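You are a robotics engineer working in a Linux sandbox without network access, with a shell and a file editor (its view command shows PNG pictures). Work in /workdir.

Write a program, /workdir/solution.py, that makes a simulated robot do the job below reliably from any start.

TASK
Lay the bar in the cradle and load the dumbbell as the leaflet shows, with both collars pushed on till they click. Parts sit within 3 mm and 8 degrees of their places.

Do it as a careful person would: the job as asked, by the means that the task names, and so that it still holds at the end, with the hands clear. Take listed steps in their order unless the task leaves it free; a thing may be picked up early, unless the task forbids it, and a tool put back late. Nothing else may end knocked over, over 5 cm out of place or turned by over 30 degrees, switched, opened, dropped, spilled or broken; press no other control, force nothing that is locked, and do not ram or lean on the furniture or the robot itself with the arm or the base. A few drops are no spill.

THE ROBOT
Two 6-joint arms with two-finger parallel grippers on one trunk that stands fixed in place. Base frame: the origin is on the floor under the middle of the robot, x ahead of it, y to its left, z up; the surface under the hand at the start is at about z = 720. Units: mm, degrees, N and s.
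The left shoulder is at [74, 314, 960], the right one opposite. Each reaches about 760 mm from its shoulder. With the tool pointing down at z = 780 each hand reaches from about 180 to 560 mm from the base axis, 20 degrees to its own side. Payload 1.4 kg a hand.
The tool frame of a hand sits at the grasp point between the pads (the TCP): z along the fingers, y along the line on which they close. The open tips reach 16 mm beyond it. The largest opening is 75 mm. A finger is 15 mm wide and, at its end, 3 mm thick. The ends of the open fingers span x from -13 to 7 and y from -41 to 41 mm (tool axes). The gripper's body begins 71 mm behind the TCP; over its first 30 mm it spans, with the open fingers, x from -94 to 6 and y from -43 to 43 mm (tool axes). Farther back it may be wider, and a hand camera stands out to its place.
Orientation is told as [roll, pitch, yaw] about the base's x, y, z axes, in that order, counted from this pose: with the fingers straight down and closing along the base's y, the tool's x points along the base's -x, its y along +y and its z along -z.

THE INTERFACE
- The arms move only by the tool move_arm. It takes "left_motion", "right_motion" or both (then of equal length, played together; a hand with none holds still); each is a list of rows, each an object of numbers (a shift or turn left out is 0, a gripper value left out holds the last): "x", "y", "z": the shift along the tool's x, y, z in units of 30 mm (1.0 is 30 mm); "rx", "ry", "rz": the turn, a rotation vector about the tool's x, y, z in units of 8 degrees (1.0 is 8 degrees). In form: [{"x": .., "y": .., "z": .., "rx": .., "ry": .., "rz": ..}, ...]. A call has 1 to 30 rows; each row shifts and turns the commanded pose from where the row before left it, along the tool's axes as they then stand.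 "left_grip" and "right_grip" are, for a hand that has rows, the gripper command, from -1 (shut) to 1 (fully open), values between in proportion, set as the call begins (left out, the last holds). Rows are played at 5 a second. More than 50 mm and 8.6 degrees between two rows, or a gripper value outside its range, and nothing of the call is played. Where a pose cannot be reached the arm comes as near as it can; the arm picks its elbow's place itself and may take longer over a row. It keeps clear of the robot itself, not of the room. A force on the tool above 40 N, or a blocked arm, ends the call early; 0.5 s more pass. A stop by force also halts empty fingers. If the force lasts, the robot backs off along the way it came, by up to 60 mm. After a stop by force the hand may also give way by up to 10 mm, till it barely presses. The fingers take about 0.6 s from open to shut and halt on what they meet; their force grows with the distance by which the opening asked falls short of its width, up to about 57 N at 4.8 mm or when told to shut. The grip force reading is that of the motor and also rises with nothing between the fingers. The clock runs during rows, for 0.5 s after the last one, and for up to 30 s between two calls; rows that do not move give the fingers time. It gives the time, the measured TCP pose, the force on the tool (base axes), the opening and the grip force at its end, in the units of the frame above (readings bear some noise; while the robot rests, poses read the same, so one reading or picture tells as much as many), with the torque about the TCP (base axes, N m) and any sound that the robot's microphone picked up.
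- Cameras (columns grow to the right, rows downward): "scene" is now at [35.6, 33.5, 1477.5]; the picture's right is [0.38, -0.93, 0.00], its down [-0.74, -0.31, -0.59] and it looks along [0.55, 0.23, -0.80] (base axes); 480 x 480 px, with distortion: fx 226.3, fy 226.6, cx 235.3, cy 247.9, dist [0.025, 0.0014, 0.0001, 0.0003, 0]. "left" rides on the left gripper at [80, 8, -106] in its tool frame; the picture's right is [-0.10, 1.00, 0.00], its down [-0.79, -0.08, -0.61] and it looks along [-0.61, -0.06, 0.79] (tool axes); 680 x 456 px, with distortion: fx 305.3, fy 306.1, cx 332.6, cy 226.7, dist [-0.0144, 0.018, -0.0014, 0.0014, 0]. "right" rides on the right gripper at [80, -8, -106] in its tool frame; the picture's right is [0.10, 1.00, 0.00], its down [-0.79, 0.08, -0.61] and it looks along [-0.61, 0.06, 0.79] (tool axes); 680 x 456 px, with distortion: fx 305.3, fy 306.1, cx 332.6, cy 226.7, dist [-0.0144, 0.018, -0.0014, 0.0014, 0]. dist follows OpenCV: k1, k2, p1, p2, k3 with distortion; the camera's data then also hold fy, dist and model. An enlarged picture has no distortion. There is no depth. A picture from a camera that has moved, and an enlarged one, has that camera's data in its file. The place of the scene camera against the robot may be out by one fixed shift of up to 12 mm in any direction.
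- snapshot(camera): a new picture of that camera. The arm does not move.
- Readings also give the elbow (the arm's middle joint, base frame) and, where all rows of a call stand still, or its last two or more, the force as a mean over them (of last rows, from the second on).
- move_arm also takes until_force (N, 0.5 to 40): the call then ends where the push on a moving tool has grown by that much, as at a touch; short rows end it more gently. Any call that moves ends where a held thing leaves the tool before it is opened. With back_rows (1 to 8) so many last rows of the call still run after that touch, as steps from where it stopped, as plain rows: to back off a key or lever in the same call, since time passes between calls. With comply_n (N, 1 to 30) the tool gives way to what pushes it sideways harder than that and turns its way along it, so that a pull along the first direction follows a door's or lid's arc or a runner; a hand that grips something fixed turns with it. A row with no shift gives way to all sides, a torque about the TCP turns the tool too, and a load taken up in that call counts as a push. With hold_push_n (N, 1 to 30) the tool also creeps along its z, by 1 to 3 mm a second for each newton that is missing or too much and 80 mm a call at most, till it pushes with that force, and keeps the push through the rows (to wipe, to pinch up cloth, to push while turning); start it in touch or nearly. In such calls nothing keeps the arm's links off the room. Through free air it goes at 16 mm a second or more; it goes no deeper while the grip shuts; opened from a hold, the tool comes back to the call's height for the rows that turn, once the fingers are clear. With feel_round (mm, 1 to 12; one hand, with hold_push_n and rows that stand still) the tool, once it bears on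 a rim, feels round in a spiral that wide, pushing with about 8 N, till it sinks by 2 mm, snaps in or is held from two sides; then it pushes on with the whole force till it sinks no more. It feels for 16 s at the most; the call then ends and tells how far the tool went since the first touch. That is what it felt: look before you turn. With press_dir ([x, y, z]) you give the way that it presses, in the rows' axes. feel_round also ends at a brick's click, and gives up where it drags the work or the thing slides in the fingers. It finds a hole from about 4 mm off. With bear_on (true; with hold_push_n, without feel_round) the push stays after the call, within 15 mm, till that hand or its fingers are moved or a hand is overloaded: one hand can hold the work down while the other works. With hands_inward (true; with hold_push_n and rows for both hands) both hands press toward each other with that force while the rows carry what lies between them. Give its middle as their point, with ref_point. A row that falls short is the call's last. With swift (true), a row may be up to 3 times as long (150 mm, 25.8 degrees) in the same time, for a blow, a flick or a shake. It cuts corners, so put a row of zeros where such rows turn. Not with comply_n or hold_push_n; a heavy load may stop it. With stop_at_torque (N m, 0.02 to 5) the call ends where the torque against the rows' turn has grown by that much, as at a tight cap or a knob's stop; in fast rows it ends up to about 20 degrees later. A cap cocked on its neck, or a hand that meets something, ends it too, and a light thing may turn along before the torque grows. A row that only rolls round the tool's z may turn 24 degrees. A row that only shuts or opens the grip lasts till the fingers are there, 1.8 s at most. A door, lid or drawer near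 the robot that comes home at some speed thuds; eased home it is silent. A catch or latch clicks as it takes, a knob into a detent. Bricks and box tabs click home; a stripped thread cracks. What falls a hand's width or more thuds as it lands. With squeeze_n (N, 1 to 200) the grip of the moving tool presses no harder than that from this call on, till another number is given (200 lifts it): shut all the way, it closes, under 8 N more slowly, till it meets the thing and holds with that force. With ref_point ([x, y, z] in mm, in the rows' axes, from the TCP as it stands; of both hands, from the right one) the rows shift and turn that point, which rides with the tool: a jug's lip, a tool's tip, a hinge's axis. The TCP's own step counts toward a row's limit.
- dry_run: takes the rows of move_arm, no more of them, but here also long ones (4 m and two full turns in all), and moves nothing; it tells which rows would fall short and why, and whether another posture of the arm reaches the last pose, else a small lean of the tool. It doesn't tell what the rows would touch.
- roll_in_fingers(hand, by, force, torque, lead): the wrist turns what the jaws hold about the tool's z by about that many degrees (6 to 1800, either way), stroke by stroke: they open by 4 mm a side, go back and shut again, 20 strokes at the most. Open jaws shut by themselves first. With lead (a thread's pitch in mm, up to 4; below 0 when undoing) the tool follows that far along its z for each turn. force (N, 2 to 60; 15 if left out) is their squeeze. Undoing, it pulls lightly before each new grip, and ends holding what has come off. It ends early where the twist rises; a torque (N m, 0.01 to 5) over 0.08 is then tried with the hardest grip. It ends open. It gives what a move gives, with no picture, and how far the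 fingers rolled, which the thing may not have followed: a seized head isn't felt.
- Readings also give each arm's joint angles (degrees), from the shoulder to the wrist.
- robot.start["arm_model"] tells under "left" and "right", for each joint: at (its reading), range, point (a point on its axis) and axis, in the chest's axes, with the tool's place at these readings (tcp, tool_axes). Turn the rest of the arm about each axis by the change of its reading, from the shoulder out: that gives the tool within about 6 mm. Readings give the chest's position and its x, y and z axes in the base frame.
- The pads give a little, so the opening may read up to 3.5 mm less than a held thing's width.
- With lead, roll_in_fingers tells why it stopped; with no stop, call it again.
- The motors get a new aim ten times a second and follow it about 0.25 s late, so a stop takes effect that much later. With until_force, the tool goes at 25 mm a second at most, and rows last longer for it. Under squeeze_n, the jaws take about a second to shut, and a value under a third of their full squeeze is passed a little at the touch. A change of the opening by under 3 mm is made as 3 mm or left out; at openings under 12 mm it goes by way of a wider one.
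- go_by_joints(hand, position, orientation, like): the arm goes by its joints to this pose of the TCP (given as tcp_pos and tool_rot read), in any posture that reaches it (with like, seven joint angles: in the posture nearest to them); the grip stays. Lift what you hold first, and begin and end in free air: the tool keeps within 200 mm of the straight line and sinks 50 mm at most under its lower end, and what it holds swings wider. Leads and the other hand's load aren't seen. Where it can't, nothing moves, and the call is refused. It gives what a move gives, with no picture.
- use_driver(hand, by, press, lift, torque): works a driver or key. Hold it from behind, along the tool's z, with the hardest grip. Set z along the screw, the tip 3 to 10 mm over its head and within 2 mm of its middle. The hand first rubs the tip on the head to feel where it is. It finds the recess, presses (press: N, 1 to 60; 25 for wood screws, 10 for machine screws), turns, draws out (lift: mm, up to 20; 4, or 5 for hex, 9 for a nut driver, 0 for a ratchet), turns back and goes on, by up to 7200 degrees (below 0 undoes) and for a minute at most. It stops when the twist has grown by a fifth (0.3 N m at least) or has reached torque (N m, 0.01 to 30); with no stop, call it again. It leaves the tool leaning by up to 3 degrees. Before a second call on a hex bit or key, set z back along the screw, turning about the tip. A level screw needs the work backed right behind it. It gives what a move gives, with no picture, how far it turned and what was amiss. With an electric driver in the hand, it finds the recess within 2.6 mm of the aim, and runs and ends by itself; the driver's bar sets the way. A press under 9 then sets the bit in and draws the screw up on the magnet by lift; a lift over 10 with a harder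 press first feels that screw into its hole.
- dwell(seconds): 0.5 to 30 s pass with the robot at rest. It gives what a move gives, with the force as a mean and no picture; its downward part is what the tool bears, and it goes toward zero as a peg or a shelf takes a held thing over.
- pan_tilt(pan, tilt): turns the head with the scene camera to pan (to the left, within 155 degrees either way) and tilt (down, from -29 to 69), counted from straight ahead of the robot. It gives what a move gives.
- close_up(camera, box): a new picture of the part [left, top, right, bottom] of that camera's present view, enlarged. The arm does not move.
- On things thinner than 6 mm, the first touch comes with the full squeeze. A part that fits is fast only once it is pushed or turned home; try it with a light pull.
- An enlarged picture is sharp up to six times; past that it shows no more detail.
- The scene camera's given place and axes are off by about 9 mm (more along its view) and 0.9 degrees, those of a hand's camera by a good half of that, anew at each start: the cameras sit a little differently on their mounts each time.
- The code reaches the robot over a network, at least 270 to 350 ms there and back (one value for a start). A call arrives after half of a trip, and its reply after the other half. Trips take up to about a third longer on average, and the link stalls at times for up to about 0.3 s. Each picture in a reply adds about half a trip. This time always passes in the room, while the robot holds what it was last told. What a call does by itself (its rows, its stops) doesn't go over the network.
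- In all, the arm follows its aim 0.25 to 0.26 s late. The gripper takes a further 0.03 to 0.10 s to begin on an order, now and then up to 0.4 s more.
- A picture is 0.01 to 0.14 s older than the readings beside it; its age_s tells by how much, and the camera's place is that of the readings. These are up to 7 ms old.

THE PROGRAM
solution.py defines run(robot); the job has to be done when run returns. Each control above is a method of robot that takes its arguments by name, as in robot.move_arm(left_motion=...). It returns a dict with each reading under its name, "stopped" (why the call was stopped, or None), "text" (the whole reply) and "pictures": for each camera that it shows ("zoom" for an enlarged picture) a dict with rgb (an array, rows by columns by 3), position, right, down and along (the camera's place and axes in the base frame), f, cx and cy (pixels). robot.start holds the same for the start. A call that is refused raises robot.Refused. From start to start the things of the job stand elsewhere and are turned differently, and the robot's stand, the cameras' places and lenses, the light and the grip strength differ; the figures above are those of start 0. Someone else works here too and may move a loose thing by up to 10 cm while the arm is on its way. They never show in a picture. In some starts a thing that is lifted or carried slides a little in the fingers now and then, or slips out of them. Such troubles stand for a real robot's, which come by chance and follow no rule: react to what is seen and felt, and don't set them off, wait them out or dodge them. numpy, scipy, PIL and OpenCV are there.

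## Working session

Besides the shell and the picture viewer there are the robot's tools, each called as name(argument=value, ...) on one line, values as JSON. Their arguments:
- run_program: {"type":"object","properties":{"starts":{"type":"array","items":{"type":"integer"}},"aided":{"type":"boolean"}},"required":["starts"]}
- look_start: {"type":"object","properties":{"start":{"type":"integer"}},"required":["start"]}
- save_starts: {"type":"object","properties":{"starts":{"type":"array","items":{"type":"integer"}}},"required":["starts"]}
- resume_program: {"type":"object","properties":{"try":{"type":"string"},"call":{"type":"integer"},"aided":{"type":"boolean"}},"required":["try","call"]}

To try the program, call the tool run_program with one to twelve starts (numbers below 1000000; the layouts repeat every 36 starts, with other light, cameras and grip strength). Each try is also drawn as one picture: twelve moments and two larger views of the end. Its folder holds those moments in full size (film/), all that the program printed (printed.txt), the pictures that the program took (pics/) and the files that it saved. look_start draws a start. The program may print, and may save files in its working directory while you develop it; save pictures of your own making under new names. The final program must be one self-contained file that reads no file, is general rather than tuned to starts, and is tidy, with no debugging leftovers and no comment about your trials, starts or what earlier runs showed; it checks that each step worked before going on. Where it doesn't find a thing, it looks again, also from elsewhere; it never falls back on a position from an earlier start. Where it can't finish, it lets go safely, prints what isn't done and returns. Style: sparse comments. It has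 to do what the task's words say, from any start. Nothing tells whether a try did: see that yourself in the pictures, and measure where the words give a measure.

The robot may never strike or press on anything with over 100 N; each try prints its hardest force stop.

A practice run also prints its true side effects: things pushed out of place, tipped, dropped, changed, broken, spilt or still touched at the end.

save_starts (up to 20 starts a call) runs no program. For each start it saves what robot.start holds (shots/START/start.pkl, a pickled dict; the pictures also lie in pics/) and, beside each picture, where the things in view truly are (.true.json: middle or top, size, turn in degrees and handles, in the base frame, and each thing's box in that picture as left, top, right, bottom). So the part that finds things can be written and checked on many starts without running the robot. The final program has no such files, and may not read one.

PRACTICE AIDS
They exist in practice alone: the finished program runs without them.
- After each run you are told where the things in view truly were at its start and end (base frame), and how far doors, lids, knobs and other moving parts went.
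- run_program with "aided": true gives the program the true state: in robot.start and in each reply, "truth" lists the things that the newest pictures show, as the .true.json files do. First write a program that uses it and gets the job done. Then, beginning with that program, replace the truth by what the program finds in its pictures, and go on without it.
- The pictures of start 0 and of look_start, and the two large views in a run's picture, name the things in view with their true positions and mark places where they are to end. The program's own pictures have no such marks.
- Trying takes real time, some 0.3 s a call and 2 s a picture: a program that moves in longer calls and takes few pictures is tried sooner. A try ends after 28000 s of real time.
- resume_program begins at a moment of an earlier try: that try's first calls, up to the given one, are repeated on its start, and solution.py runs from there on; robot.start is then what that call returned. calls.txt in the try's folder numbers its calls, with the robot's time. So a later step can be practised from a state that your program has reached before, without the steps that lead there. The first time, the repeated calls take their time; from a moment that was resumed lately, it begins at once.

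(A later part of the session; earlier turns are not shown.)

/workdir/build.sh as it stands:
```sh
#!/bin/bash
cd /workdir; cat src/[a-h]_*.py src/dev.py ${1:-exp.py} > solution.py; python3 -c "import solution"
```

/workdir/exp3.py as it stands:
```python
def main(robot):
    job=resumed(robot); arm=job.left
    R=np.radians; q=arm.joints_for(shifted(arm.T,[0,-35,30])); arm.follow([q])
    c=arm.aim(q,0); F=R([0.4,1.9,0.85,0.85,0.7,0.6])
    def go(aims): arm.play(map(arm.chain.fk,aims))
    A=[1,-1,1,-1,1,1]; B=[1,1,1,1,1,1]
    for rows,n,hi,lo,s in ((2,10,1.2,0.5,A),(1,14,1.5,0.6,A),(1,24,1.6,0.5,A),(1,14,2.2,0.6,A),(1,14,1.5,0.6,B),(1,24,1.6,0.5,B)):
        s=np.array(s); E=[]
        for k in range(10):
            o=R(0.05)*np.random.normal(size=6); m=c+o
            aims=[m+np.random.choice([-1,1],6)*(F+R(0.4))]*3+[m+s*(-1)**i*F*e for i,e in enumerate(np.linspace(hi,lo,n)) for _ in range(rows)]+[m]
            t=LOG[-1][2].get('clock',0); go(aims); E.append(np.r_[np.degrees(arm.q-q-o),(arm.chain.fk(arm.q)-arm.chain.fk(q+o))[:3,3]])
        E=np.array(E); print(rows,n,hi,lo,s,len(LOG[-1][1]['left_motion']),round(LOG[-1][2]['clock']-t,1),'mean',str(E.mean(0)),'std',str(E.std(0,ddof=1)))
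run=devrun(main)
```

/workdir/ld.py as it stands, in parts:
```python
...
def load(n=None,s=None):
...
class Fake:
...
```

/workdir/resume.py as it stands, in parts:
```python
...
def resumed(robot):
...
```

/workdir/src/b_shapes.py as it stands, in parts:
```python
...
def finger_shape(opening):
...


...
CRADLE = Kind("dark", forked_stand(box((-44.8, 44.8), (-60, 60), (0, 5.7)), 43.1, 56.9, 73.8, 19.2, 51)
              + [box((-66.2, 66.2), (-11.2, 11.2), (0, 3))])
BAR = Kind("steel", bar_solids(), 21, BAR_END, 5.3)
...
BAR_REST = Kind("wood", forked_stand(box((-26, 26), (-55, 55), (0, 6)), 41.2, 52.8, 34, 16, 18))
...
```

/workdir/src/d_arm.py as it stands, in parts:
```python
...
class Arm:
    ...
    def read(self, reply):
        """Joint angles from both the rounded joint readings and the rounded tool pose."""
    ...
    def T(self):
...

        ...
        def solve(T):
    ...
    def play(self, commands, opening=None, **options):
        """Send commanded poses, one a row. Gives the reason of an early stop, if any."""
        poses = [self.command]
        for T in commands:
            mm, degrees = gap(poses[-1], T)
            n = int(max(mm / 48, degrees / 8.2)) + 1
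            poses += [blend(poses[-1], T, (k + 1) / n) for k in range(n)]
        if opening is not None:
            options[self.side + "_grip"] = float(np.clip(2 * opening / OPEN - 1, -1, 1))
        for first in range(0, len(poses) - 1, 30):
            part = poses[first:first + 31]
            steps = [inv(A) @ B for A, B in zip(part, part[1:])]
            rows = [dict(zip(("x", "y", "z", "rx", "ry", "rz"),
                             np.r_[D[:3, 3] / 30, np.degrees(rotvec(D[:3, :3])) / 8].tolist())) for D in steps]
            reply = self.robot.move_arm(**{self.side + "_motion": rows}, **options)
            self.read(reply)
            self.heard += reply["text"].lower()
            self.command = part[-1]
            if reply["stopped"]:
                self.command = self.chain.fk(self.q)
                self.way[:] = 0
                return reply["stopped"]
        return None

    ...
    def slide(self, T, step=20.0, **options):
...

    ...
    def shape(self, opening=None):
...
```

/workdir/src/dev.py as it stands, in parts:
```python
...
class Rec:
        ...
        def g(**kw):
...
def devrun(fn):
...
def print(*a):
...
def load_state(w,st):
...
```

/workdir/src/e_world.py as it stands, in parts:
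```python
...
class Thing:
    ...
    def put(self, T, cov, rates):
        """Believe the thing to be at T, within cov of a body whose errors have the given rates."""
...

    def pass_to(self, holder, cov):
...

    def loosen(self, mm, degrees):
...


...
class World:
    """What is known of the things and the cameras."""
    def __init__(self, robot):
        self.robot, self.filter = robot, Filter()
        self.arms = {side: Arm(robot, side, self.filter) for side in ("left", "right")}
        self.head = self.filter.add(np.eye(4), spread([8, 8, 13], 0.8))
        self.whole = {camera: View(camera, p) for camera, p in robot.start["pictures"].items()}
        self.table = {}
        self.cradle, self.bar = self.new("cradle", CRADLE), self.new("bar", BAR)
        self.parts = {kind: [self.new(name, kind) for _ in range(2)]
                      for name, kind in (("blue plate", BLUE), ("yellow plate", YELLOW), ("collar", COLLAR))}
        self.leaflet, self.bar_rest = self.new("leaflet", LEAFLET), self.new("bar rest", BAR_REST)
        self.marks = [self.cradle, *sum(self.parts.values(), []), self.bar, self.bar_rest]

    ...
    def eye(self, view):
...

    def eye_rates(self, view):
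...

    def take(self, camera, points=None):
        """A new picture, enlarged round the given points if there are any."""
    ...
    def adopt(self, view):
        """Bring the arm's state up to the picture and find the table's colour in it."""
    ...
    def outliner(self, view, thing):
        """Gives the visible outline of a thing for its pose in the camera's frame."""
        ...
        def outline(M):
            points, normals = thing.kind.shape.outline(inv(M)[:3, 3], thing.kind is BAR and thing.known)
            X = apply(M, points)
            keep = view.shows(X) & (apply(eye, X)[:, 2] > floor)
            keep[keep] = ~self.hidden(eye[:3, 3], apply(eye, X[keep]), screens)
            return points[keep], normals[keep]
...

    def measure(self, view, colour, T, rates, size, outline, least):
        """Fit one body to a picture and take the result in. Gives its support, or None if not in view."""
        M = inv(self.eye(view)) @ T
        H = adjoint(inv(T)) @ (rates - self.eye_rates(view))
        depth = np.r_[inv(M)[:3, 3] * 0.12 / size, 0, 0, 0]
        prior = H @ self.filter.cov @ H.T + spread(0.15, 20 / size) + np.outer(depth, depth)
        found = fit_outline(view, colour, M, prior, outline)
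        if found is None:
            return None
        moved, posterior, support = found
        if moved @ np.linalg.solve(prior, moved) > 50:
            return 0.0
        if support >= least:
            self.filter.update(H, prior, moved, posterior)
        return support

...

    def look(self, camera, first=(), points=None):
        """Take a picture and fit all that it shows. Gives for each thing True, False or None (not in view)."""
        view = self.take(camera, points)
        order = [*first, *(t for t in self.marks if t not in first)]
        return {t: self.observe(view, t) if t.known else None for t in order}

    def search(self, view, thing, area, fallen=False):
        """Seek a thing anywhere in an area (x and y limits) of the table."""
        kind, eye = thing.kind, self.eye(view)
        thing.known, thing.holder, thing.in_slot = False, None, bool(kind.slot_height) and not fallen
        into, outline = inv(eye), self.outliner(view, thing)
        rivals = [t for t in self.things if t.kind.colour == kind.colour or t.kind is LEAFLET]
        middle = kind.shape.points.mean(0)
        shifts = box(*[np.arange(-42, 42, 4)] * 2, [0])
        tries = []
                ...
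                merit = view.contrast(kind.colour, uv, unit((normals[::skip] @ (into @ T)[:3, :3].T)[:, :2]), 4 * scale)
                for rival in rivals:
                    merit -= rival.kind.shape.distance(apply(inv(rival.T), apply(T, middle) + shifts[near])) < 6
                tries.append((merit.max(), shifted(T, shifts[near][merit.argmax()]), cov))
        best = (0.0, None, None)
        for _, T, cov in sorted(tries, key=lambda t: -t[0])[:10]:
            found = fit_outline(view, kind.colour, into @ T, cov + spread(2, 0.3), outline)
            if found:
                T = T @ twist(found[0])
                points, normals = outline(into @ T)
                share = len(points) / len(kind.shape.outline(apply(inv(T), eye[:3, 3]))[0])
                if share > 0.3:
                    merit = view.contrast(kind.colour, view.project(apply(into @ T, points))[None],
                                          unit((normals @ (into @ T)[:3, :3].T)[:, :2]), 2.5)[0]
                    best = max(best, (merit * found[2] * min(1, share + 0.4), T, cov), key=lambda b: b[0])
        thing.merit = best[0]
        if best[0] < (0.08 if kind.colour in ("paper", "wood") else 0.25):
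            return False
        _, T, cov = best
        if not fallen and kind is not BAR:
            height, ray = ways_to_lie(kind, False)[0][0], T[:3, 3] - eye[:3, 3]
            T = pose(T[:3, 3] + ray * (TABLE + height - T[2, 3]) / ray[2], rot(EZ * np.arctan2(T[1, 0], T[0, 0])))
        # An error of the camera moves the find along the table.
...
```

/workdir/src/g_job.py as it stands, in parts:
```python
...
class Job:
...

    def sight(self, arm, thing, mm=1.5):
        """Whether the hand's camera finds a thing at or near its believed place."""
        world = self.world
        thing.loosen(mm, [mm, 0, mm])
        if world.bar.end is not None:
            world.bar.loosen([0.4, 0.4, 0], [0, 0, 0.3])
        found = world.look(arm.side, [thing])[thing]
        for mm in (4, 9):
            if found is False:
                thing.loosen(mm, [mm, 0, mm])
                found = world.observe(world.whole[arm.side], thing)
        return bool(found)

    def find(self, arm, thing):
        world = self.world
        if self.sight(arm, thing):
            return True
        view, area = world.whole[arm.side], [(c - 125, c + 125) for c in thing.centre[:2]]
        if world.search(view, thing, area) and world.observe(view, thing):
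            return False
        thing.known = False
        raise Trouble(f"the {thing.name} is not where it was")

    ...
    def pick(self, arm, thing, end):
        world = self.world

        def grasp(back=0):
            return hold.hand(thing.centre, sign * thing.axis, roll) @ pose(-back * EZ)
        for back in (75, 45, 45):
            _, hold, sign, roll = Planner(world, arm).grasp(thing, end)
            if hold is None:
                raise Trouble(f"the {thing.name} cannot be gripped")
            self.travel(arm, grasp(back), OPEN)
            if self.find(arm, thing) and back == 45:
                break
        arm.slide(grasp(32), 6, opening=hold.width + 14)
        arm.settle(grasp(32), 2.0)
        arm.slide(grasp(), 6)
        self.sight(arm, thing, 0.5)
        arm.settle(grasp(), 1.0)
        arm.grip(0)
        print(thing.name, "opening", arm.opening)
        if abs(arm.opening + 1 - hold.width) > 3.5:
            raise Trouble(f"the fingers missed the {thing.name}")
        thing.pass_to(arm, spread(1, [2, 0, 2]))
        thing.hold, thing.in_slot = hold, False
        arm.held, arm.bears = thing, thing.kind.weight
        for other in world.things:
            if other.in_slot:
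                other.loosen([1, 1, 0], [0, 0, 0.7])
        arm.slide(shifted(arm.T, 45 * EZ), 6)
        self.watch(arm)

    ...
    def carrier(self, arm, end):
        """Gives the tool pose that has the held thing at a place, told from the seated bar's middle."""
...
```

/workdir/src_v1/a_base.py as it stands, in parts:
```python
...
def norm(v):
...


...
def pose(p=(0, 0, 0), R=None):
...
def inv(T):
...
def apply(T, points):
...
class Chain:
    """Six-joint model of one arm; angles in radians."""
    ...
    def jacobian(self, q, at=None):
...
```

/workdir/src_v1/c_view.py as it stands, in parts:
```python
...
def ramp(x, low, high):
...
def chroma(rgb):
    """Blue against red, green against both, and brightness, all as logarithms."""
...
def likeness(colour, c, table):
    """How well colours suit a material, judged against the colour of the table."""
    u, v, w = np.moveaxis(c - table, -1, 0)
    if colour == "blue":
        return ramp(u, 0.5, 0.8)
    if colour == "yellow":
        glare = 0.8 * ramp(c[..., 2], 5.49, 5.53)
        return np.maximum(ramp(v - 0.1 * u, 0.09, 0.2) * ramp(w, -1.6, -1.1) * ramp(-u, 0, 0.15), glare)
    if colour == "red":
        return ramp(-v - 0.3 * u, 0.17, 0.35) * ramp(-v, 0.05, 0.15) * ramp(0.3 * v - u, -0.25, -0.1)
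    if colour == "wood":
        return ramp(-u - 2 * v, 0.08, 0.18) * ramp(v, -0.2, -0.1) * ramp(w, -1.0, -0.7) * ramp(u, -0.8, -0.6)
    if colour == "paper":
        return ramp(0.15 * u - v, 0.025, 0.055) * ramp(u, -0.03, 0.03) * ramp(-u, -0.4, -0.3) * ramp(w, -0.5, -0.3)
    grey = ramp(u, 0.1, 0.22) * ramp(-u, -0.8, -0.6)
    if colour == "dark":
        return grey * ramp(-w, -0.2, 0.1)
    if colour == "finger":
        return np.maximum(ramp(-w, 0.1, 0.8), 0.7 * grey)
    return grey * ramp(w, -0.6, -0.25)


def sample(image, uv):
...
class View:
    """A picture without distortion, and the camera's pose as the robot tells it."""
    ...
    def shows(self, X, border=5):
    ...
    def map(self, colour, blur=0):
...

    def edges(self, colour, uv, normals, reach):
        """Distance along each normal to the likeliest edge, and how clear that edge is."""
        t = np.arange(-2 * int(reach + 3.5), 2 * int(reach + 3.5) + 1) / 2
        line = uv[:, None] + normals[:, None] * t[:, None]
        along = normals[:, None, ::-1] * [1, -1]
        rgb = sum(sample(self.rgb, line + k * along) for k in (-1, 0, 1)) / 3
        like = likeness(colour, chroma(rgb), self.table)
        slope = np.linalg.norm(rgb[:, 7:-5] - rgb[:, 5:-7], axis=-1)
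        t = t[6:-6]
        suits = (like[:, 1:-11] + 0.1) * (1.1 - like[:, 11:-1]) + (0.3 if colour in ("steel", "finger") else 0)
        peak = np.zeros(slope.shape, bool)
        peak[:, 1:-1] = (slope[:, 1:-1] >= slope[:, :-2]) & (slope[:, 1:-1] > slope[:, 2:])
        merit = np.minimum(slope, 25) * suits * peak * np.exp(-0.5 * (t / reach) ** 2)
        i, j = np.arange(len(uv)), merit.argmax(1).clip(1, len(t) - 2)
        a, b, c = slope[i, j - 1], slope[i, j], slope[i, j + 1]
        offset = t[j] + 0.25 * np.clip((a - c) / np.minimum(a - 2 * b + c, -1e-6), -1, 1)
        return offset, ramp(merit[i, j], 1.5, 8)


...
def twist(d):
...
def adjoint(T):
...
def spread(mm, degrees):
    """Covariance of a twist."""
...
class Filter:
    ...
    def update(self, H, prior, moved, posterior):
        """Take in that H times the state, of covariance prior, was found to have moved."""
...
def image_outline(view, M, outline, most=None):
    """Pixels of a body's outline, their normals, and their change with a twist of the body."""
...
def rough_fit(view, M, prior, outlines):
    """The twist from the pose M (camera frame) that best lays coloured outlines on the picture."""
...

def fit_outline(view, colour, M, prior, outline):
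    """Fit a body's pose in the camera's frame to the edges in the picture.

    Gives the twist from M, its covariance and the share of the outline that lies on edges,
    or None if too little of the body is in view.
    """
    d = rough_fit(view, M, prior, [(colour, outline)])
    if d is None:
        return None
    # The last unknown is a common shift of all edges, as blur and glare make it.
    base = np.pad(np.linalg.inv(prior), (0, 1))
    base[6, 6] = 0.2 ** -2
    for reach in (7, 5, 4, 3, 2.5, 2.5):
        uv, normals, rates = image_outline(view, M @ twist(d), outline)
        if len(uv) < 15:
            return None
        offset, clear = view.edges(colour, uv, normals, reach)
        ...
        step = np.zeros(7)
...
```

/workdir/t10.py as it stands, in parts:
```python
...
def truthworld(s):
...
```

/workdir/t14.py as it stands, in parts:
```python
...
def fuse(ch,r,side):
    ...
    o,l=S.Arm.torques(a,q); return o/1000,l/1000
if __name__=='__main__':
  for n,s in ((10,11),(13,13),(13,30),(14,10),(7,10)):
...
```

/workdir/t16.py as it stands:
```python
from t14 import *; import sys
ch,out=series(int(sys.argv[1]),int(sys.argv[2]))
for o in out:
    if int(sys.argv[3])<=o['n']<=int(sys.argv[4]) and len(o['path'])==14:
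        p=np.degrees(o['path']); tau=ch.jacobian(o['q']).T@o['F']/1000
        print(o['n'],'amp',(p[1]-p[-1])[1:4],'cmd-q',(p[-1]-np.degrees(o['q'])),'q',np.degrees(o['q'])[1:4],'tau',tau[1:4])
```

```bash
cd /workdir && python3 - <<'EOF'
from t14 import *
log,_=load(18,11)
cs=[e for e in log[1:] if e[0]!='note']
print(cs[30][2]['text'][:330])
D=np.load('runs/018_start11/D.npy'); ch=S.Chain(log[0][2],'left'); print(np.degrees(ch.range).round(), abs(ch.links))
for k,(d,e) in enumerate(zip(D,cs[2:])):
    r=e[2]; q=fuse(ch,r,'left'); F=np.r_[r['left_force'],np.array(r['left_ft_torque'])*1000]
    c=np.zeros(6); c[int(d[0])]=d[1]
    if k<36: print(k,(c-d[2:])[1:4],-np.degrees(ch.jacobian(q).T@F/S.STIFFNESS)[1:4],r['left_force'],r['left_ft_torque'])
EOF
```

```text
clock: 299.2
left_tcp_pos: [448.5, -80.7, 852.0]
left_tool_rot: [0.4, -30.7, 0.1]
left_force: [-9.3, 11.6, -5.2]
left_ft_torque: [-0.04, 0.06, 0.0]
left_opening: 13.9
left_grasp_force: 55.0
left_joint angles: [48.2, 54.4, 0.0, 55.5, 48.8, 112.7, 44.1]
left_elbow: [216.0, 125.0, 1114.1]
right_tcp_pos: [164.2, -536.2, 1000.7]
righ
[[-148.  173.]
 [ -88.  118.]
 [  18.  175.]
 [ -88.   88.]
 [   2.  178.]
 [-118.  118.]] [264.01 252.22  74.04]
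0 [0.25 0.2  0.39] [-2.22 -1.83 -6.57] [-1.3, 3.6, -5.3] [-0.06, 0.04, 0.01]
1 [0.29 0.44 0.42] [-1.03  0.12  5.52] [3.6, -4.0, -3.6] [-0.02, 0.11, 0.04]
2 [ 0.24  0.69 -0.41] [ -3.02  -3.41 -17.03] [-7.4, 8.6, -6.1] [-0.08, 0.02, -0.04]
3 [ 0.25  1.   -0.41] [-1.24 -0.42  1.53] [1.5, -1.9, -3.6] [0.0, 0.12, -0.03]
4 [ 0.25  0.82 -0.29] [-0.48  0.53  6.57] [3.9, -4.5, -2.2] [0.04, 0.13, 0.02]
5 [ 0.26  0.83 -0.19] [-0.53  0.62  7.55] [4.3, -5.2, -2.5] [0.03, 0.14, -0.01]
6 [ 0.25 -0.37 -0.18] [ -3.31  -3.16 -13.79] [-5.5, 6.2, -7.3] [-0.05, 0.08, -0.05]
7 [ 0.26 -0.65 -0.15] [ -3.51  -3.42 -15.2 ] [-5.6, 7.5, -7.7] [-0.07, 0.07, 0.02]
8 [ 0.25 -0.85 -0.16] [ -2.81  -2.59 -10.95] [-4.4, 4.6, -6.3] [-0.04, 0.09, -0.04]
9 [ 0.28 -0.16 -0.18] [-2.43 -1.94 -7.01] [-1.8, 2.7, -5.7] [0.0, 0.14, -0.06]
10 [ 0.28 -0.46 -0.18] [ -3.26  -3.38 -16.25] [-6.4, 7.9, -6.9] [-0.04, 0.07, -0.04]
11 [ 0.26 -0.45 -0.28] [-2.87 -2.49 -9.97] [-3.7, 3.9, -6.6] [-0.01, 0.08, 0.03]
12 [ 0.29 -0.76 -0.3 ] [ -3.07  -2.79 -11.86] [-3.5, 5.8, -6.9] [-0.04, 0.13, -0.03]
13 [ 0.26 -0.08 -0.31] [ -2.88  -3.02 -14.85] [-5.2, 7.8, -6.1] [-0.07, 0.1, -0.05]
14 [ 0.26 -0.37 -0.31] [ -3.55  -3.4  -15.31] [-5.8, 7.0, -7.9] [-0.04, 0.06, -0.01]
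15 [ 0.26  0.31 -0.2 ] [-0.41  0.79  8.56] [5.6, -5.3, -2.1] [0.05, 0.17, -0.01]
16 [ 0.24  0.6  -0.22] [-0.85  0.06  4.13] [2.7, -3.4, -2.8] [0.03, 0.12, -0.03]
17 [ 0.25  0.78 -0.23] [-1.48 -0.8  -0.88] [0.7, -0.4, -3.9] [-0.03, 0.15, -0.04]
18 [ 0.25  0.44 -0.17] [-0.76  0.49  7.43] [4.1, -5.7, -3.0] [0.02, 0.19, -0.04]
19 [ 0.24  0.33 -0.08] [-2.31 -1.63 -4.5 ] [-1.0, 1.4, -5.8] [-0.04, 0.09, -0.04]
20 [ 0.24  0.63 -0.08] [-1.05  0.26  6.72] [3.9, -5.1, -3.8] [0.02, 0.11, 0.03]
21 [ 0.26  0.62 -0.09] [-0.84  0.52  8.07] [4.5, -5.9, -3.4] [0.02, 0.15, -0.03]
22 [ 0.24 -0.46 -0.09] [ -3.03  -3.12 -14.67] [-5.3, 7.6, -6.4] [-0.06, 0.09, 0.02]
23 [ 1.31 -0.48 -0.03] [ -2.38  -2.43 -11.39] [-4.4, 5.4, -5.0] [-0.02, 0.1, 0.05]
24 [ 1.67 -0.48 -0.01] [ -2.35  -2.38 -11.36] [-5.3, 4.1, -4.8] [0.07, 0.14, 0.02]
25 [ 1.54 -0.48 -0.  ] [ -3.04  -3.58 -18.76] [-7.5, 9.9, -5.7] [-0.03, 0.09, 0.04]
26 [ 1.9  -0.47  0.01] [ -2.17  -2.25 -10.94] [-4.0, 5.1, -4.3] [0.04, 0.16, 0.0]
27 [ 1.61 -0.46  0.02] [ -2.81  -3.12 -15.83] [-6.0, 8.2, -5.3] [0.0, 0.13, 0.03]
28 [ 1.55 -0.29  0.  ] [ -3.1   -3.94 -21.7 ] [-9.3, 11.6, -5.2] [-0.04, 0.06, 0.0]
29 [-1.35  0.7  -0.31] [-2.6  -1.93 -5.86] [-1.3, 2.6, -6.4] [-0.07, 0.05, -0.04]
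30 [-1.71  0.76 -0.37] [-2.9  -1.68 -2.24] [0.3, 0.0, -7.8] [-0.09, 0.05, -0.07]
31 [-1.77  0.46 -0.26] [-0.55  1.9  19.38] [10.3, -12.4, -4.3] [0.03, 0.14, 0.03]
32 [-2.11  0.47 -0.18] [-2.13 -0.23  7.29] [4.6, -5.9, -7.0] [-0.02, 0.08, -0.01]
33 [-2.44  0.46 -0.18] [-3.1  -1.72 -1.75] [0.4, -0.8, -8.4] [-0.07, 0.06, 0.0]
34 [-2.43  0.61 -0.3 ] [-2.27 -0.55  5.02] [3.4, -4.7, -7.0] [-0.03, 0.07, -0.01]
35 [-2.63  0.64 -0.26] [-2.2  -0.45  5.7 ] [4.7, -4.2, -6.9] [-0.03, 0.06, 0.02]
```

```bash
cd /workdir && cat > ed.py <<'EOF'
def sub(f,a,b,cnt=1):
    s=open(f).read(); assert a in s,(f,a); open(f,'w').write(s.replace(a,b,cnt))
def between(f,a,b,new):
    s=open(f).read(); i=s.index(a); j=s.index(b,i) if b else len(s); open(f,'w').write(s[:i]+new+s[j:])
EOF
python3 - <<'EOF'
from ed import *
f='src/c_view.py'
between(f,'    def edges(self','\n\n# -----','''    def edges(self, colour, uv, normals, reach):
        """For every half pixel along each normal: where the likeliest edge nearby lies, and how clear it is."""
        t = np.arange(-2 * reach - 7, 2 * reach + 8) / 2
        line = uv[:, None] + normals[:, None] * t[:, None]
        along = normals[:, None, ::-1] * [1, -1]
        rgb = sum(sample(self.rgb, line + k * along) for k in (-1, 0, 1)) / 3
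        like = likeness(colour, chroma(rgb), self.table)
        inside, outside = like[:, 2:-12], like[:, 12:-2]
        suits = (inside + 0.2) * (1.15 - outside) + {"steel": 0.8, "finger": 0.3, "dark": 0.4}.get(colour, 0)
        slope = np.linalg.norm(rgb[:, 7:-5] - rgb[:, 5:-7], axis=-1)
        a, b, c, t = slope[:, :-2], slope[:, 1:-1], slope[:, 2:], t[7:-7]
        clear = (b >= a) & (b > c)
        clear = clear * ramp(b, 2.5, 14) * np.minimum(suits, 1)
        place = t + 0.25 * np.clip((a - c) / np.minimum(a - 2 * b + c, -1e-6), -1, 1)
        best = (clear[:, None] / (1 + ((t - t[:, None]) / 2) ** 2)).argmax(2)
        return np.take_along_axis(place, best, 1), np.take_along_axis(clear, best, 1)
''')
between(f,'def fit_outline',None,'''def edge_fit(view, colour, M, prior, outline, d, reach, starts):
    """Improve the twist d on the picture's edges, from a number of starts around it."""
    uv, normals, rates = image_outline(view, M @ twist(d), outline, 400)
    if len(uv) < 15:
        return None
    place, clear = view.edges(colour, uv, normals, reach)
    # Points on one stretch of outline err together, so they share one vote.
    alike = (normals @ normals.T - 1) / 0.35 ** 2 - ((uv - uv[:, None]) ** 2).sum(2) / (2 * 40 ** 2)
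    vote = 1 / (4 + np.exp(alike).sum(1))
    # The last unknown is a common shift of all edges, as blur and glare make it.
    J = np.c_[np.einsum("ni,nij->nj", normals, rates), np.ones(len(uv))]
    base = np.pad(np.linalg.inv(prior), (0, 1))
    base[6, 6] = 0.2 ** -2
    scatter = np.linalg.cholesky(np.linalg.inv(base / 4 + J.T @ J / len(J) * (4 / reach) ** 2))
    steps = np.random.default_rng(0).normal(size=(starts, 7)) @ scatter.T * np.linspace(0, 1.2, starts)[:, None]
    d, i, squares = np.r_[d, 0], np.arange(len(J)), (J[:, :, None] * J[:, None]).reshape(-1, 49)

    def nearest():
        at = steps @ J.T
        j = np.rint(2 * (at + reach)).astype(int).clip(0, 4 * reach)
        return place[i, j], clear[i, j], place[i, j] - at
    for scale in (3, 2, 1.5, 1.2, 1.2):
        offset, good, miss = nearest()
        weight = vote * good / (1 + (miss / scale) ** 2) ** 2 / 0.22 ** 2
        info = base + (weight @ squares).reshape(-1, 7, 7)
        steps = np.linalg.solve(info, ((weight * offset) @ J - base @ d)[..., None])[..., 0]
    _, good, miss = nearest()
    scores = (vote * good * np.exp(-0.5 * miss ** 2)).sum(1) - 0.08 * (((d + steps) @ base) * (d + steps)).sum(1)
    k = scores.argmax()
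    return types.SimpleNamespace(twist=(d + steps[k])[:6], cov=np.linalg.inv(info[k])[:6, :6], score=scores[k],
                                 support=vote @ ((abs(miss[k]) < 1.3) & (good[k] > 0.15)) / vote.sum())


def fit_outline(view, colour, M, prior, outline):
    """Fit a body's pose in the camera's frame to the edges in the picture.

    Gives the twist from M, its covariance, a score and the share of the outline that lies on edges,
    or None if too little of the body is in view.
    """
    starts = [np.zeros(6), rough_fit(view, M, prior, [(colour, outline)])]
    fits = [edge_fit(view, colour, M, prior, outline, d, 10, 80) for d in starts if d is not None]
    fit = max(filter(None, fits), key=lambda f: f.score, default=None)
    for reach, starts in ((5, 30), (3, 1)):
        fit = fit and edge_fit(view, colour, M, prior, outline, fit.twist, reach, starts)
    return fit
''')
sub(f,'''    if colour == "blue":
        return ramp(u, 0.5, 0.8)
    if colour == "yellow":
        glare = 0.8 * ramp(c[..., 2], 5.49, 5.53)
''','''    glare = 0.8 * ramp(c[..., 2], 5.49, 5.53)
    if colour == "blue":
        return np.maximum(ramp(u, 0.5, 0.8), 0.6 * glare)
    if colour == "yellow":
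''')
f='src/e_world.py'
sub(f,'thing.kind is BAR and thing.known','thing.kind in (BAR, CRADLE) and thing.known')
between(f,'    def measure(','    def look(','''    def fit(self, view, colour, T, rates, size, outline, slack=0.0):
        """Fit one body to a picture; None if it is not in view."""
        M = inv(self.eye(view)) @ T
        H = adjoint(inv(T)) @ (rates - self.eye_rates(view))
        depth = np.r_[inv(M)[:3, 3] * 0.12 / size, 0, 0, 0]
        prior = H @ self.filter.cov @ H.T + spread(0.15, 20 / size) + np.outer(depth, depth) + slack
        fit = fit_outline(view, colour, M, prior, outline)
        if fit:
            fit.support *= fit.twist @ np.linalg.solve(prior, fit.twist) < 50
            fit.accept = lambda: self.filter.update(H, prior, fit.twist, fit.cov)
        return fit

    def observe(self, view, thing, play=0.0):
        """Whether a thing is seen at its place, or moved by about play mm from it; None if it is not in view."""
        kind = thing.kind
        body = view, kind.colour, thing.T, thing.rates(), kind.shape.radius, self.outliner(view, thing)
        least, slack = 0.5 if kind in (BAR, BAR_REST, CRADLE) else 0.6, spread(play, [play, 0, play])
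        fit, moved = self.fit(*body), play and self.fit(*body, slack)
        thing.merit = fit and fit.support
        if moved and moved.support >= least and (not fit or moved.score > 1.06 * fit.score + 0.3):
            fit = moved
            self.filter.loosen(thing.block, slack)
            thing.merit = 1 + fit.support
        if fit and fit.support >= least:
            fit.accept()
        return fit and bool(fit.support >= least)

    def observe_fingers(self, view):
        arm = self.arms[view.camera]

        def outline(M):
            points, normals = finger_shape(arm.opening).outline(inv(M)[:3, 3])
            keep = (points[:, 2] > -40) & view.shows(apply(M, points))
            return points[keep], normals[keep]
        fit = self.fit(view, "finger", arm.T, arm.rates(), 80, outline)
        if fit and fit.support > 0.65:
            fit.accept()

''')
between(f,'    def look(','    def search(','''    def look(self, camera, thing=None, play=0.0):
        """Take a picture and fit all that it shows. Tells whether the given thing was seen."""
        view = self.take(camera)
        order = sorted((t for t in self.marks if t.known), key=lambda t: t is not thing)
        return {t: self.observe(view, t, play * (t is thing)) for t in order}.get(thing)

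''')
sub(f,'T = T @ twist(found[0])','T = T @ twist(found.twist)')
sub(f,'merit * found[2]','merit * found.support')
f='src/g_job.py'
between(f,'    def sight(','    def find(','''    def sight(self, arm, thing, play=5.0):
        """Whether the hand's camera finds a thing at or near its believed place."""
        world = self.world
        thing.loosen(0.3, [0.4, 0, 0.4])
        if world.bar.end is not None:
            world.bar.loosen([0.4, 0.4, 0], [0, 0, 0.3])
        return world.look(arm.side, thing, play) or world.observe(world.whole[arm.side], thing, 12)

''')
sub(f,'self.sight(arm, thing, 0.5)','self.sight(arm, thing)')
EOF
./build.sh && cat > replay.py <<'EOF'
import sys,time; from rp import *; from t10 import truthworld
def replay(n,s,lo=0,hi=9999,verbose=False,hook=None):
    r=Run(n,s); w=r.w; ref=S.World(Fake(r.log)); C=truthworld(s%36).cradle.centre+[0,0,68]
    first=min(r.looks); S.load_state(w,r.states[first]); ns=sorted(r.states); errs=[]; target=None
    for k in range(first,min(hi,ns[-1])+1):
        e=r.calls[k]; nxt=min(x for x in ns if x>=k); S.load_state(ref,r.states[nxt])
        if e[0]=='move_arm':
            a=w.arms['left' if 'left_motion' in e[1] else 'right']; g=e[1].get(a.side+'_grip'); ra=ref.arms[a.side]
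            if a.held and not ra.held and g is not None: target=a.held; a.bears=0; a.push=np.zeros(3); a.held.pass_to(None,S.spread(.5,[1,0,1])); a.held=None
            a.read(e[2])
            if ra.held and not a.held and g==-1:
                t=w.marks[ref.marks.index(ra.held)]; t.pass_to(a,S.spread(1,[2,0,2])); a.held=t; t.in_slot=False
                for o in w.things:
                    if o.in_slot: o.loosen([1,1,0],[0,0,.7])
        if k not in r.looks: continue
        for a,b in zip(w.arms.values(),ref.arms.values()): a.bears,a.push=b.bears,b.push
        for t,u in zip(w.marks,ref.marks):
            if t is w.bar and t.end!=u.end: t.put(w.cradle.T@S.pose(68*S.EZ),S.spread([.6,.6,.3],[.1,.01,.6]),w.cradle.rates())
            if u.known and not t.known: t.put(w.cradle.T@S.inv(ref.cradle.T)@u.T,S.spread(8,8),w.cradle.rates())
            t.end,t.known=u.end,u.known
        cam=e[1]['camera']; a=w.arms[cam]; v=w.adopt(S.View(cam,e[2]['pictures'][cam]))
        t=a.held or target or min((t for t in w.marks[1:-1] if t.known),key=lambda t:S.norm(t.centre-S.apply(a.T,[0,0,60]))); target=None
        t.loosen(.3,[.4,0,.4])
        if w.bar.end is not None: w.bar.loosen([.4,.4,0],[0,0,.3])
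        for u in sorted((u for u in w.marks if u.known),key=lambda u:u is not t): w.observe(v,u,5*(u is t))
        if hook: hook(k,w,v,t)
        tr=[np.array(x['centre'])-C for x in r.looks[k]['truth'] if t.name.split()[0] in x['name'] and 'rope' not in x['name'] and 'rest' not in x['name']]
        est=S.apply(S.inv(w.cradle.T),t.centre)-68*S.EZ
        if tr:
            c=min(tr,key=lambda c:S.norm(c-est))
            if a.held and abs(c[0])<10 and c[2]<35: errs.append((t.name[:3],k,est-c))
            if verbose and k>=lo: print(k,' '.join(f"{u.name[:3]}{u.merit*100:.0f}" for u in w.marks[:-1] if u.known and u.merit is not None),'|',t.name[:3],c,(est-c).round(1),*([S.apply(S.inv(w.eye(v)),t.centre).round(1)] if a.held else []))
    return errs
def summary(errs):
    out=[]; g=[]
    for e in errs+[('',9999,0)]:
        if g and (e[1]-g[-1][1]>12):
            E=np.array([x[2] for x in g]); out.append(f"{g[0][0]}@{g[0][1]} {E.mean(0).round(1)} max{np.linalg.norm(E,axis=1).max():.1f}"); g=[]
        g.append(e)
    return ' '.join(out).replace('  ',' ').replace('[ ','[')
def job(a): return f'{a} '+summary(replay(*a))
if __name__=='__main__':
    if sys.argv[1]=='v': replay(*map(int,sys.argv[2:]),verbose=True)
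    else:
        import multiprocessing as mp
        for l in mp.Pool(4).map(job,[tuple(map(int,a.split(':'))) for a in sys.argv[1:]]): print(l)
EOF
nproc; export OMP_NUM_THREADS=1 OPENBLAS_NUM_THREADS=1; time python3 replay.py 15:11 15:30 15:4
```

```text
2
(15, 11) bar@28 [0.1 0.7 0.6] max2.2 blu@98 [0.5 -0.6 -0.9] max2.2 blu@164 [0.4 0.5 -1.2] max1.7 yel@197 [0.8 0.6 -0.9] max1.8 yel@246 [0.1 -0.2 -0.7] max1.1
(15, 30) bar@28 [0.5 0.5 0.4] max2.5 blu@103 [0.4 -0.7 -0.3] max1.6 blu@136 [1.5 -0. -1.3] max2.6 yel@171 [2.8 -0.7 -2.9] max4.1
(15, 4) bar@32 [0.5 -0.7 0.6] max1.9 blu@66 [0.9 -0.1 -1.1] max3.8 blu@170 [1.1 0.6 -1.2] max2.1 yel@211 [0.8 -0.5 -0.9] max3.4
real	0m41.795s
user	1m9.114s
sys	0m1.216s
```

```bash
cd /workdir && export OMP_NUM_THREADS=1 OPENBLAS_NUM_THREADS=1; (python3 replay.py v 15 30 118 215 > tmp/a.txt & python3 replay.py v 15 4 53 130 > tmp/b.txt; wait); cat tmp/a.txt tmp/b.txt | sed 's/  */ /g; s/\[ /[/g; s/ \]/]/g'
```

```text
118 cra92 blu97 col100 bar89 | blu [-76. 200. -10.] [0.4 0.7 -0.1]
120 cra91 blu200 col100 bar93 | blu [-76. 200. -10.] [1. 0.6 -1.7]
125 cra89 blu89 col98 bar94 | blu [-76. 200. -10.] [1.2 0.6 -1.5]
130 cra89 blu79 col100 bar93 | blu [-77. 201. 33.] [2.7 -0.4 -0.4] [-1.1 -29.8 171.4]
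134 cra88 blu94 blu98 bar92 | blu [-1. 135. 74.] [2.1 -0.4 -1.1] [-1.1 -29.8 171.2]
136 cra81 blu92 blu94 bar90 | blu [0. 136. 1.] [2.2 -0.6 -1.3] [-1.1 -29.8 171.1]
140 cra79 blu92 blu91 bar91 | blu [-4. 131. -4.] [1.2 0. -0.8] [-1. -29.8 171.1]
142 cra83 blu87 blu93 bar93 | blu [-3. 130. -2.] [1.4 0.4 -1.6] [-1. -29.8 171.]
145 cra82 blu86 blu88 bar91 | blu [-3. 131. -2.] [1.3 0.5 -0.9] [-1. -29.8 171.]
148 cra84 blu93 blu96 bar96 | blu [-2. 115. 0.] [1.5 -0. -1.4] [-1. -29.7 171.]
150 cra81 blu72 blu97 bar92 | blu [-2. 77. 1.] [1.2 -0.5 -1.7] [-1. -29.9 170.6]
154 cra91 blu88 blu100 bar91 | blu [-1. 77. -1.] [0. -0.4 -0.9]
156 cra84 blu100 blu99 yel99 yel100 col100 bar95 | yel [-143. -196. -21.] [-0.5 -0.6 -0.]
158 cra80 blu100 yel199 yel88 col100 bar99 | yel [-143. -196. -21.] [-0.2 -0.4 0.4]
161 cra85 blu98 yel97 yel99 col100 bar100 | yel [-143. -196. -21.] [0.3 -0.6 -0.9]
167 cra79 blu100 yel88 yel94 col100 bar97 | yel [-141. -196. 24.] [-0.5 -1.4 -1.6] [-1.3 -25.7 165.2]
169 cra87 blu98 blu100 yel72 bar85 | yel [0. 132. 67.] [2.6 -1. -3.1] [-1.3 -25.7 165.8]
171 cra77 blu88 blu95 yel84 bar98 | yel [-5. 136. 4.] [2.8 -0.7 -2.9] [-1.3 -25.8 165.9]
174 cra84 blu96 blu96 yel80 bar95 | yel [-21. 131. 17.] [2.6 0.1 -2.8] [-1.3 -26. 166.2]
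178 cra89 blu96 blu99 yel75 col100 bar97 | yel [-47. 139. 44.] [2.1 -0.3 -2.5] [-1.3 -25.9 166.]
182 cra92 blu94 blu98 yel96 bar81 | yel [-48. 142. 107.] [1.6 0.3 -1.8] [-1.1 -25.2 165.3]
184 cra87 blu96 blu99 yel89 bar88 | yel [-46. 145. 45.] [2.1 -0.2 -1.6] [-1.1 -24.9 165.3]
188 cra91 blu91 blu99 yel89 col96 bar90 | yel [-49. 140. 43.] [1.5 -0. -1.7] [-1.1 -25.2 164.8]
190 cra89 blu94 blu98 yel85 col100 bar89 | yel [-49. 140. 45.] [1.5 -0.4 -1.4] [-1.1 -25.2 164.5]
194 cra93 blu94 blu99 yel95 bar91 | yel [-49. 139. 108.] [0.8 0.6 -1.5] [-1.1 -25. 164.5]
196 cra89 blu91 blu99 yel82 bar87 | yel [-48. 140. 47.] [1.1 0.2 -0.9] [-1.1 -25.1 164.2]
199 cra91 blu94 blu99 yel87 col100 bar84 | yel [-50. 140. 45.] [0.8 0.3 -0.7] [-1. -25.1 164.1]
201 cra91 blu95 blu98 yel88 col100 bar90 | yel [-50. 141. 46.] [0.4 -0.5 -1.] [-1. -25.1 163.9]
205 cra90 blu94 blu99 yel86 col100 bar90 | yel [-51. 141. 46.] [0.8 -0. -0.4] [-1. -25.1 163.9]
208 cra90 blu91 blu100 yel85 bar88 | yel [-51. 123. 48.] [0.4 -0. -0.9] [-1. -25.1 163.8]
210 cra91 blu94 blu100 yel89 bar88 | yel [-53. 105. 48.] [0.6 0. -0.6] [-1. -25. 163.6]
214 cra91 blu75 blu99 yel32 col100 bar84 | yel [-42. 102. -31.] [-12.4 2.7 77.1]
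53 cra89 blu199 blu99 col99 bar90 | blu [-152. 186. -10.] [-0.5 0.3 0.3]
55 cra89 blu96 blu100 col99 bar90 | blu [-152. 186. -10.] [-0.4 0.2 -0.]
58 cra91 blu196 blu99 col99 bar91 | blu [-152. 186. -10.] [-0.1 0.1 -0.3]
62 cra91 blu89 blu100 col100 bar91 | blu [-150. 186. 31.] [-1. 0.4 0.4] [4.3 -19.9 165.4]
64 cra87 blu96 bar92 | blu [-3. -139. 77.] [1.1 0.4 -1.2] [4.3 -20. 165.3]
66 cra92 blu96 yel89 yel100 bar92 | blu [0. -137. 4.] [1.6 -0. -1.4] [4.3 -19.9 165.1]
70 cra91 blu93 yel100 yel100 bar92 | blu [0. -130. 2.] [0.6 0.1 -1.4] [4.3 -19.9 165.1]
74 cra89 blu96 yel100 yel100 bar93 | blu [1. -131. 1.] [0.1 -0.2 -1.2] [4.2 -19.8 165.1]
78 cra87 blu94 yel100 yel100 bar92 | blu [-5. -128. -5.] [0.4 -0.6 -0.5] [4.2 -19.7 165.1]
80 cra46 blu96 yel26 yel18 bar67 | blu [-8. -127. -4.] [1.9 3. -1.2] [4.2 -19.7 165.1]
82 cra90 blu95 yel100 yel100 bar91 | blu [-5. -135. -3.] [0.5 0.3 -1.5] [4.2 -19.7 165.1]
86 cra84 blu97 yel48 yel100 bar92 | blu [-10. -130. -9.] [1.3 0.2 -0.8] [4.2 -19.7 165.2]
90 cra88 blu95 yel100 yel100 bar93 | blu [-6. -131. -5.] [1.4 0.4 -0.7] [4.2 -19.7 165.2]
94 cra88 blu94 yel100 yel100 bar91 | blu [-4. -130. -3.] [1.4 -0.5 -1.5] [4.2 -19.7 165.2]
97 cra87 blu94 yel29 yel100 bar94 | blu [-5. -126. -2.] [1.2 0.5 -1.5] [4.2 -19.7 165.1]
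99 cra43 blu95 yel0 yel10 bar93 | blu [-1. -127. 0.] [-0.6 -2. -1.] [4.2 -19.7 165.1]
103 cra92 blu95 yel95 yel100 bar95 | blu [-1. -132. 3.] [1.2 -0.6 -0.7] [4.2 -19.7 165.1]
107 cra90 blu94 yel100 yel100 bar95 | blu [-3. -131. -4.] [0.9 0.6 -1.4] [4.2 -19.7 165.2]
111 cra86 blu95 yel100 yel100 bar95 | blu [-4. -127. -6.] [0.3 -0.7 -0.7] [4.2 -19.7 165.2]
114 cra86 blu95 yel29 yel98 bar93 | blu [-3. -123. 0.] [1.8 0.2 -1.2] [4.2 -19.7 165.1]
116 cra84 blu96 yel100 yel100 bar92 | blu [-1. -131. -2.] [0.6 -0.3 -1.6] [4.2 -19.7 165.2]
120 cra88 blu95 yel100 yel100 bar94 | blu [-2. -132. -4.] [1.2 -0.1 -0.5] [4.2 -19.7 165.2]
124 cra88 blu95 yel100 yel100 bar95 | blu [-3. -131. -1.] [1.3 0.4 -1.2] [4.2 -19.7 165.2]
128 cra88 blu95 yel24 yel98 bar94 | blu [-4. -130. -1.] [1.3 0.7 -1.2] [4.2 -19.7 165.2]
```

```bash
cd /workdir && cat > t17.py <<'EOF'
from ld import *; import sys
for a in sys.argv[1:]:
    log,_=load(*a.split(':')); G=[]
    for e in log:
        if e[0]=='note' and e[1]=='follow' and e[2]['rows']==-1:
            k=e[2]
            if not G or np.linalg.norm(G[-1][-1]['wantT'][:3,3]-k['wantT'][:3,3])>45 or G[-1][-1]['held']!=k['held']: G.append([])
            G[-1].append(k)
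    for g in G:
        E=np.array([(k['gotT']-k['wantT'])[:3,3] for k in g]); Q=np.degrees([k['got']-k['want'] for k in g])
        if len(g)>3: print(a,g[0]['n'],g[0]['side'][0],str(g[0]['held'])[:4],len(g),np.degrees(g[0]['want']).round(),np.sqrt((E**2).mean(0)).round(1),np.sqrt((Q**2).mean(0)).round(1))
EOF
python3 t17.py 15:11 15:30 15:4 | sed 's/  */ /g; s/\[ /[/g; s/ \]/]/g'; python3 t16.py 15 4 66 95 | cut -c1-110
```

```text
15:11 29 l bar 27 [33. 49. 73. 53. 94. -57.] [1.1 0.8 1.8] [0.1 0.2 0.5 0.3 0.1 0.1]
15:11 99 l blue 23 [46. 47. 75. 33. 112. 41.] [1.2 1.5 3.] [0.1 0.3 0.6 0.4 0.1 0.1]
15:11 165 l blue 5 [14. 21. 122. 7. 97. 11.] [0.9 0.7 0.7] [0.1 0.1 0.2 0.1 0.1 0.1]
15:11 198 l yell 7 [14. 21. 122. 6. 97. 12.] [0.8 0.8 1.] [0.1 0.2 0.2 0.2 0.1 0.1]
15:11 247 r yell 8 [39. 38. 94. 23. 110. 31.] [0.7 0.6 1.4] [0.1 0.2 0.2 0.4 0.1 0.1]
15:30 29 l bar 27 [23. 62. 50. 57. 93. -67.] [0.8 0.9 1.7] [0.1 0.2 0.4 0.3 0.1 0.1]
15:30 122 l None 4 [-6. 42. 76. 55. 92. 17.] [0.8 0.3 1.2] [0. 0.1 0.1 0.1 0. 0.1]
15:30 137 l blue 6 [4. 37. 96. 15. 92. 3.] [0.8 0.4 0.8] [0. 0.1 0.2 0.2 0.1 0.]
15:30 172 l yell 15 [3. 33. 100. 16. 91. 5.] [0.9 0.5 1.1] [0.1 0.1 0.2 0.2 0.1 0.1]
15:4 17 l None 6 [17. 53. 76. 42. 93. -62.] [2.4 0.7 1.9] [0.1 0.3 0.6 0.3 0.1 0.1]
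15:4 33 l bar 9 [6. 62. 50. 53. 88. 96.] [1.5 0.7 3.5] [0.1 0.4 0.7 0.4 0.2 0.1]
15:4 67 l blue 45 [26. 59. 58. 31. 103. 20.] [1.8 1.2 2.8] [0.1 0.3 0.9 0.5 0.1 0.1]
15:4 171 l blue 9 [-3. 48. 75. 26. 87. -4.] [1.4 1. 2.7] [0.1 0.1 0.4 0.3 0. 0.1]
15:4 197 l None 6 [35. 59. 51. 56. 102. 44.] [1. 1.2 2.5] [0.1 0.3 0.3 0.2 0.1 0.1]
15:4 212 l yell 9 [-3. 51. 73. 26. 86. -5.] [1.8 0.8 2.6] [0.1 0.2 0.6 0.4 0.1 0.1]
67 amp [-2.18  1.38 -1.72] cmd-q [-0.15 -2.13 -2.34 -2.61  0.8  -0.01] q [58.78 57.76 31.16] tau [4.68 4.35 2.
68 amp [-2.19  1.4  -1.69] cmd-q [-0.09 -2.01 -1.94 -2.85  0.81 -0.17] q [58.65 57.29 31.29] tau [2.76 1.69 0.
69 amp [-2.18  1.36 -1.66] cmd-q [ 0.05 -2.01 -1.5  -3.2   0.89  0.07] q [58.7  56.99 31.48] tau [3.21 2.12 0.
71 amp [-2.17  1.32 -1.64] cmd-q [ 0.11 -2.38 -2.06 -2.4   0.78  0.01] q [58.74 58.58 29.97] tau [3.93 3.1  1.
72 amp [-2.18  1.32 -1.65] cmd-q [ 0.18 -2.57  0.24 -4.16  0.94  0.2 ] q [58.79 56.22 32.02] tau [2.6  1.54 0.
73 amp [-2.19  1.29 -1.64] cmd-q [ 0.08 -2.74 -0.25 -3.73  0.97  0.21] q [58.81 57.13 31.01] tau [2.89 1.91 0.
75 amp [-2.19  1.27 -1.65] cmd-q [ 0.19 -2.98 -0.62 -3.21  0.99  0.08] q [58.89 58.06 30.05] tau [5.68 5.49 3.
76 amp [-2.19  1.27 -1.64] cmd-q [ 0.29 -3.03 -0.68 -3.58  1.05  0.16] q [58.75 58.29 30.57] tau [ 2.98  1.13 
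77 amp [-2.2   1.27 -1.65] cmd-q [ 0.22 -2.26 -2.28 -2.7   1.    0.18] q [57.84 59.98 29.58] tau [4.4  3.63 1.
83 amp [-2.3   1.53 -1.71] cmd-q [ 0.02 -2.14 -1.87 -2.79  1.02  0.09] q [58.09 59.09 29.98] tau [2.42 1.45 0.
84 amp [-2.27  1.51 -1.69] cmd-q [ 0.04 -2.86 -0.71 -3.1   1.03  0.04] q [58.91 57.85 30.35] tau [2.44 1.04 0.
85 amp [-2.31  1.59 -1.71] cmd-q [ 0.05 -1.63 -4.02 -1.67  0.96  0.04] q [57.42 61.58 28.78] tau [4.31 3.87 2.
87 amp [-2.27  1.54 -1.67] cmd-q [-0.18 -1.82 -3.01 -2.    0.83 -0.06] q [57.73 60.6  29.28] tau [3.88 3.27 1.
88 amp [-2.27  1.5  -1.66] cmd-q [-0.04 -2.44 -0.61 -3.31  0.89 -0.08] q [58.48 57.77 30.8 ] tau [3.93 3.06 1.
89 amp [-2.27  1.52 -1.68] cmd-q [ 0.   -2.02 -2.3  -2.67  0.97  0.16] q [57.89 59.89 29.6 ] tau [3.95 2.9  1.
91 amp [-2.27  1.52 -1.67] cmd-q [-0.12 -2.46 -0.26 -3.68  0.99  0.16] q [58.49 57.38 30.98] tau [3.13 2.8  1.
92 amp [-2.27  1.53 -1.68] cmd-q [-0.04 -2.55 -0.97 -3.48  1.04  0.19] q [58.44 58.51 30.29] tau [3.04 1.36 0.
93 amp [-2.27  1.53 -1.68] cmd-q [-0.1  -2.21 -1.91 -2.73  0.9   0.14] q [57.97 59.67 29.39] tau [4.12 3.26 1.
```

```bash
cd /workdir && cat > exp3.py <<'EOF'
def main(robot):
    job=resumed(robot); arm=job.left; th=arm.held; w=job.world
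    at=job.carrier(arm,-1)
    def rep(tag,r):
        arm.read(r); p=robot.snapshot(camera='left'); tr=[x for x in p['truth'] if 'blue w' in x['name'] or 'dumbb' in x['name']]
        print(tag,r['clock'],job.offset(th),r['left_tool_rot'],r['left_force'],[(x['centre'],x['yaw'],x['tilt']) for x in tr],r['stopped'],[l for l in r['text'].split('\n') if not l.startswith(('left_','right_','chest','head','clock'))])
    def still(n,**k):
        d=(arm.T[:3,:3].T@w.bar.axis).tolist()
        return robot.move_arm(left_motion=[dict(x=0)]*n,press_dir=d,**k)
    arm.slide(at(0,129,4),2)
    rep('start',robot.dwell(seconds=0.5))
    rep('feel',still(5,hold_push_n=6,feel_round=6))
    rep('feel',still(5,hold_push_n=6,feel_round=9))
    for f in (6,12,20,28): rep('push%d'%f,still(25,hold_push_n=f))
    rep('zero',robot.move_arm(left_motion=[dict(x=0)]*5))
run=devrun(main)
EOF
python3 resume.py 15 4 74 exp3.py
```

```text
(no output)
```

resume_program(try="015_start4", call=74, aided=true)

```text
start 4: the program ran to its end; ended at 262 s after 17 calls; force stops 0; side effects: db large1 is still touched; picture: runs/020_start4/film.png
truly, at the start (base frame, mm): dumbbell bar middle [534.0, 206.0, 741.0], turned 103.0 degrees; blue weight plate middle [460.0, 435.0, 778.0], turned 8.0 degrees; yellow weight plate middle [520.0, 7.0, 767.0], turned -168.0 degrees; blue weight plate middle [468.0, 376.0, 778.0], turned 8.0 degrees; yellow weight plate middle [532.0, -52.0, 767.0], turned -168.0 degrees; red collar middle [453.0, 495.0, 752.0], turned 8.0 degrees; red collar middle [539.0, -111.0, 752.0], turned 12.0 degrees; plate rest middle [529.0, -52.0, 732.0], turned -78.0 degrees; plate rest middle [464.0, 436.0, 735.0], turned -82.0 degrees; orange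 wound rope middle [551.0, -250.0, 736.0], turned -92.0 degrees; white rope tray middle [474.0, -395.0, 745.0], turned -90.0 degrees; bar rest middle [450.0, 190.0, 737.0], turned -90.0 degrees
truly, at the end (base frame, mm): dumbbell bar middle [620.0, 191.0, 788.0], turned -90.0 degrees; blue weight plate middle [460.0, 435.0, 778.0], turned 8.0 degrees; yellow weight plate middle [520.0, 7.0, 767.0], turned -168.0 degrees; blue weight plate middle [551.0, 238.0, 788.0], turned -60.0 degrees; yellow weight plate middle [532.0, -52.0, 767.0], turned -168.0 degrees; red collar middle [453.0, 495.0, 752.0], turned 8.0 degrees; red collar middle [539.0, -111.0, 752.0], turned 12.0 degrees; bar rest middle [450.0, 190.0, 737.0], turned -90.0 degrees; plate rest middle [464.0, 436.0, 735.0], turned -82.0 degrees; leaflet middle [823.0, 307.0, 853.0], turned -101.0 degrees; plate rest middle [529.0, -52.0, 732.0], turned -78.0 degrees; blue wound rope middle [435.0, -606.0, 736.0], turned -2.0 degrees; white rope tray middle [474.0, -395.0, 745.0], turned -90.0 degrees
```

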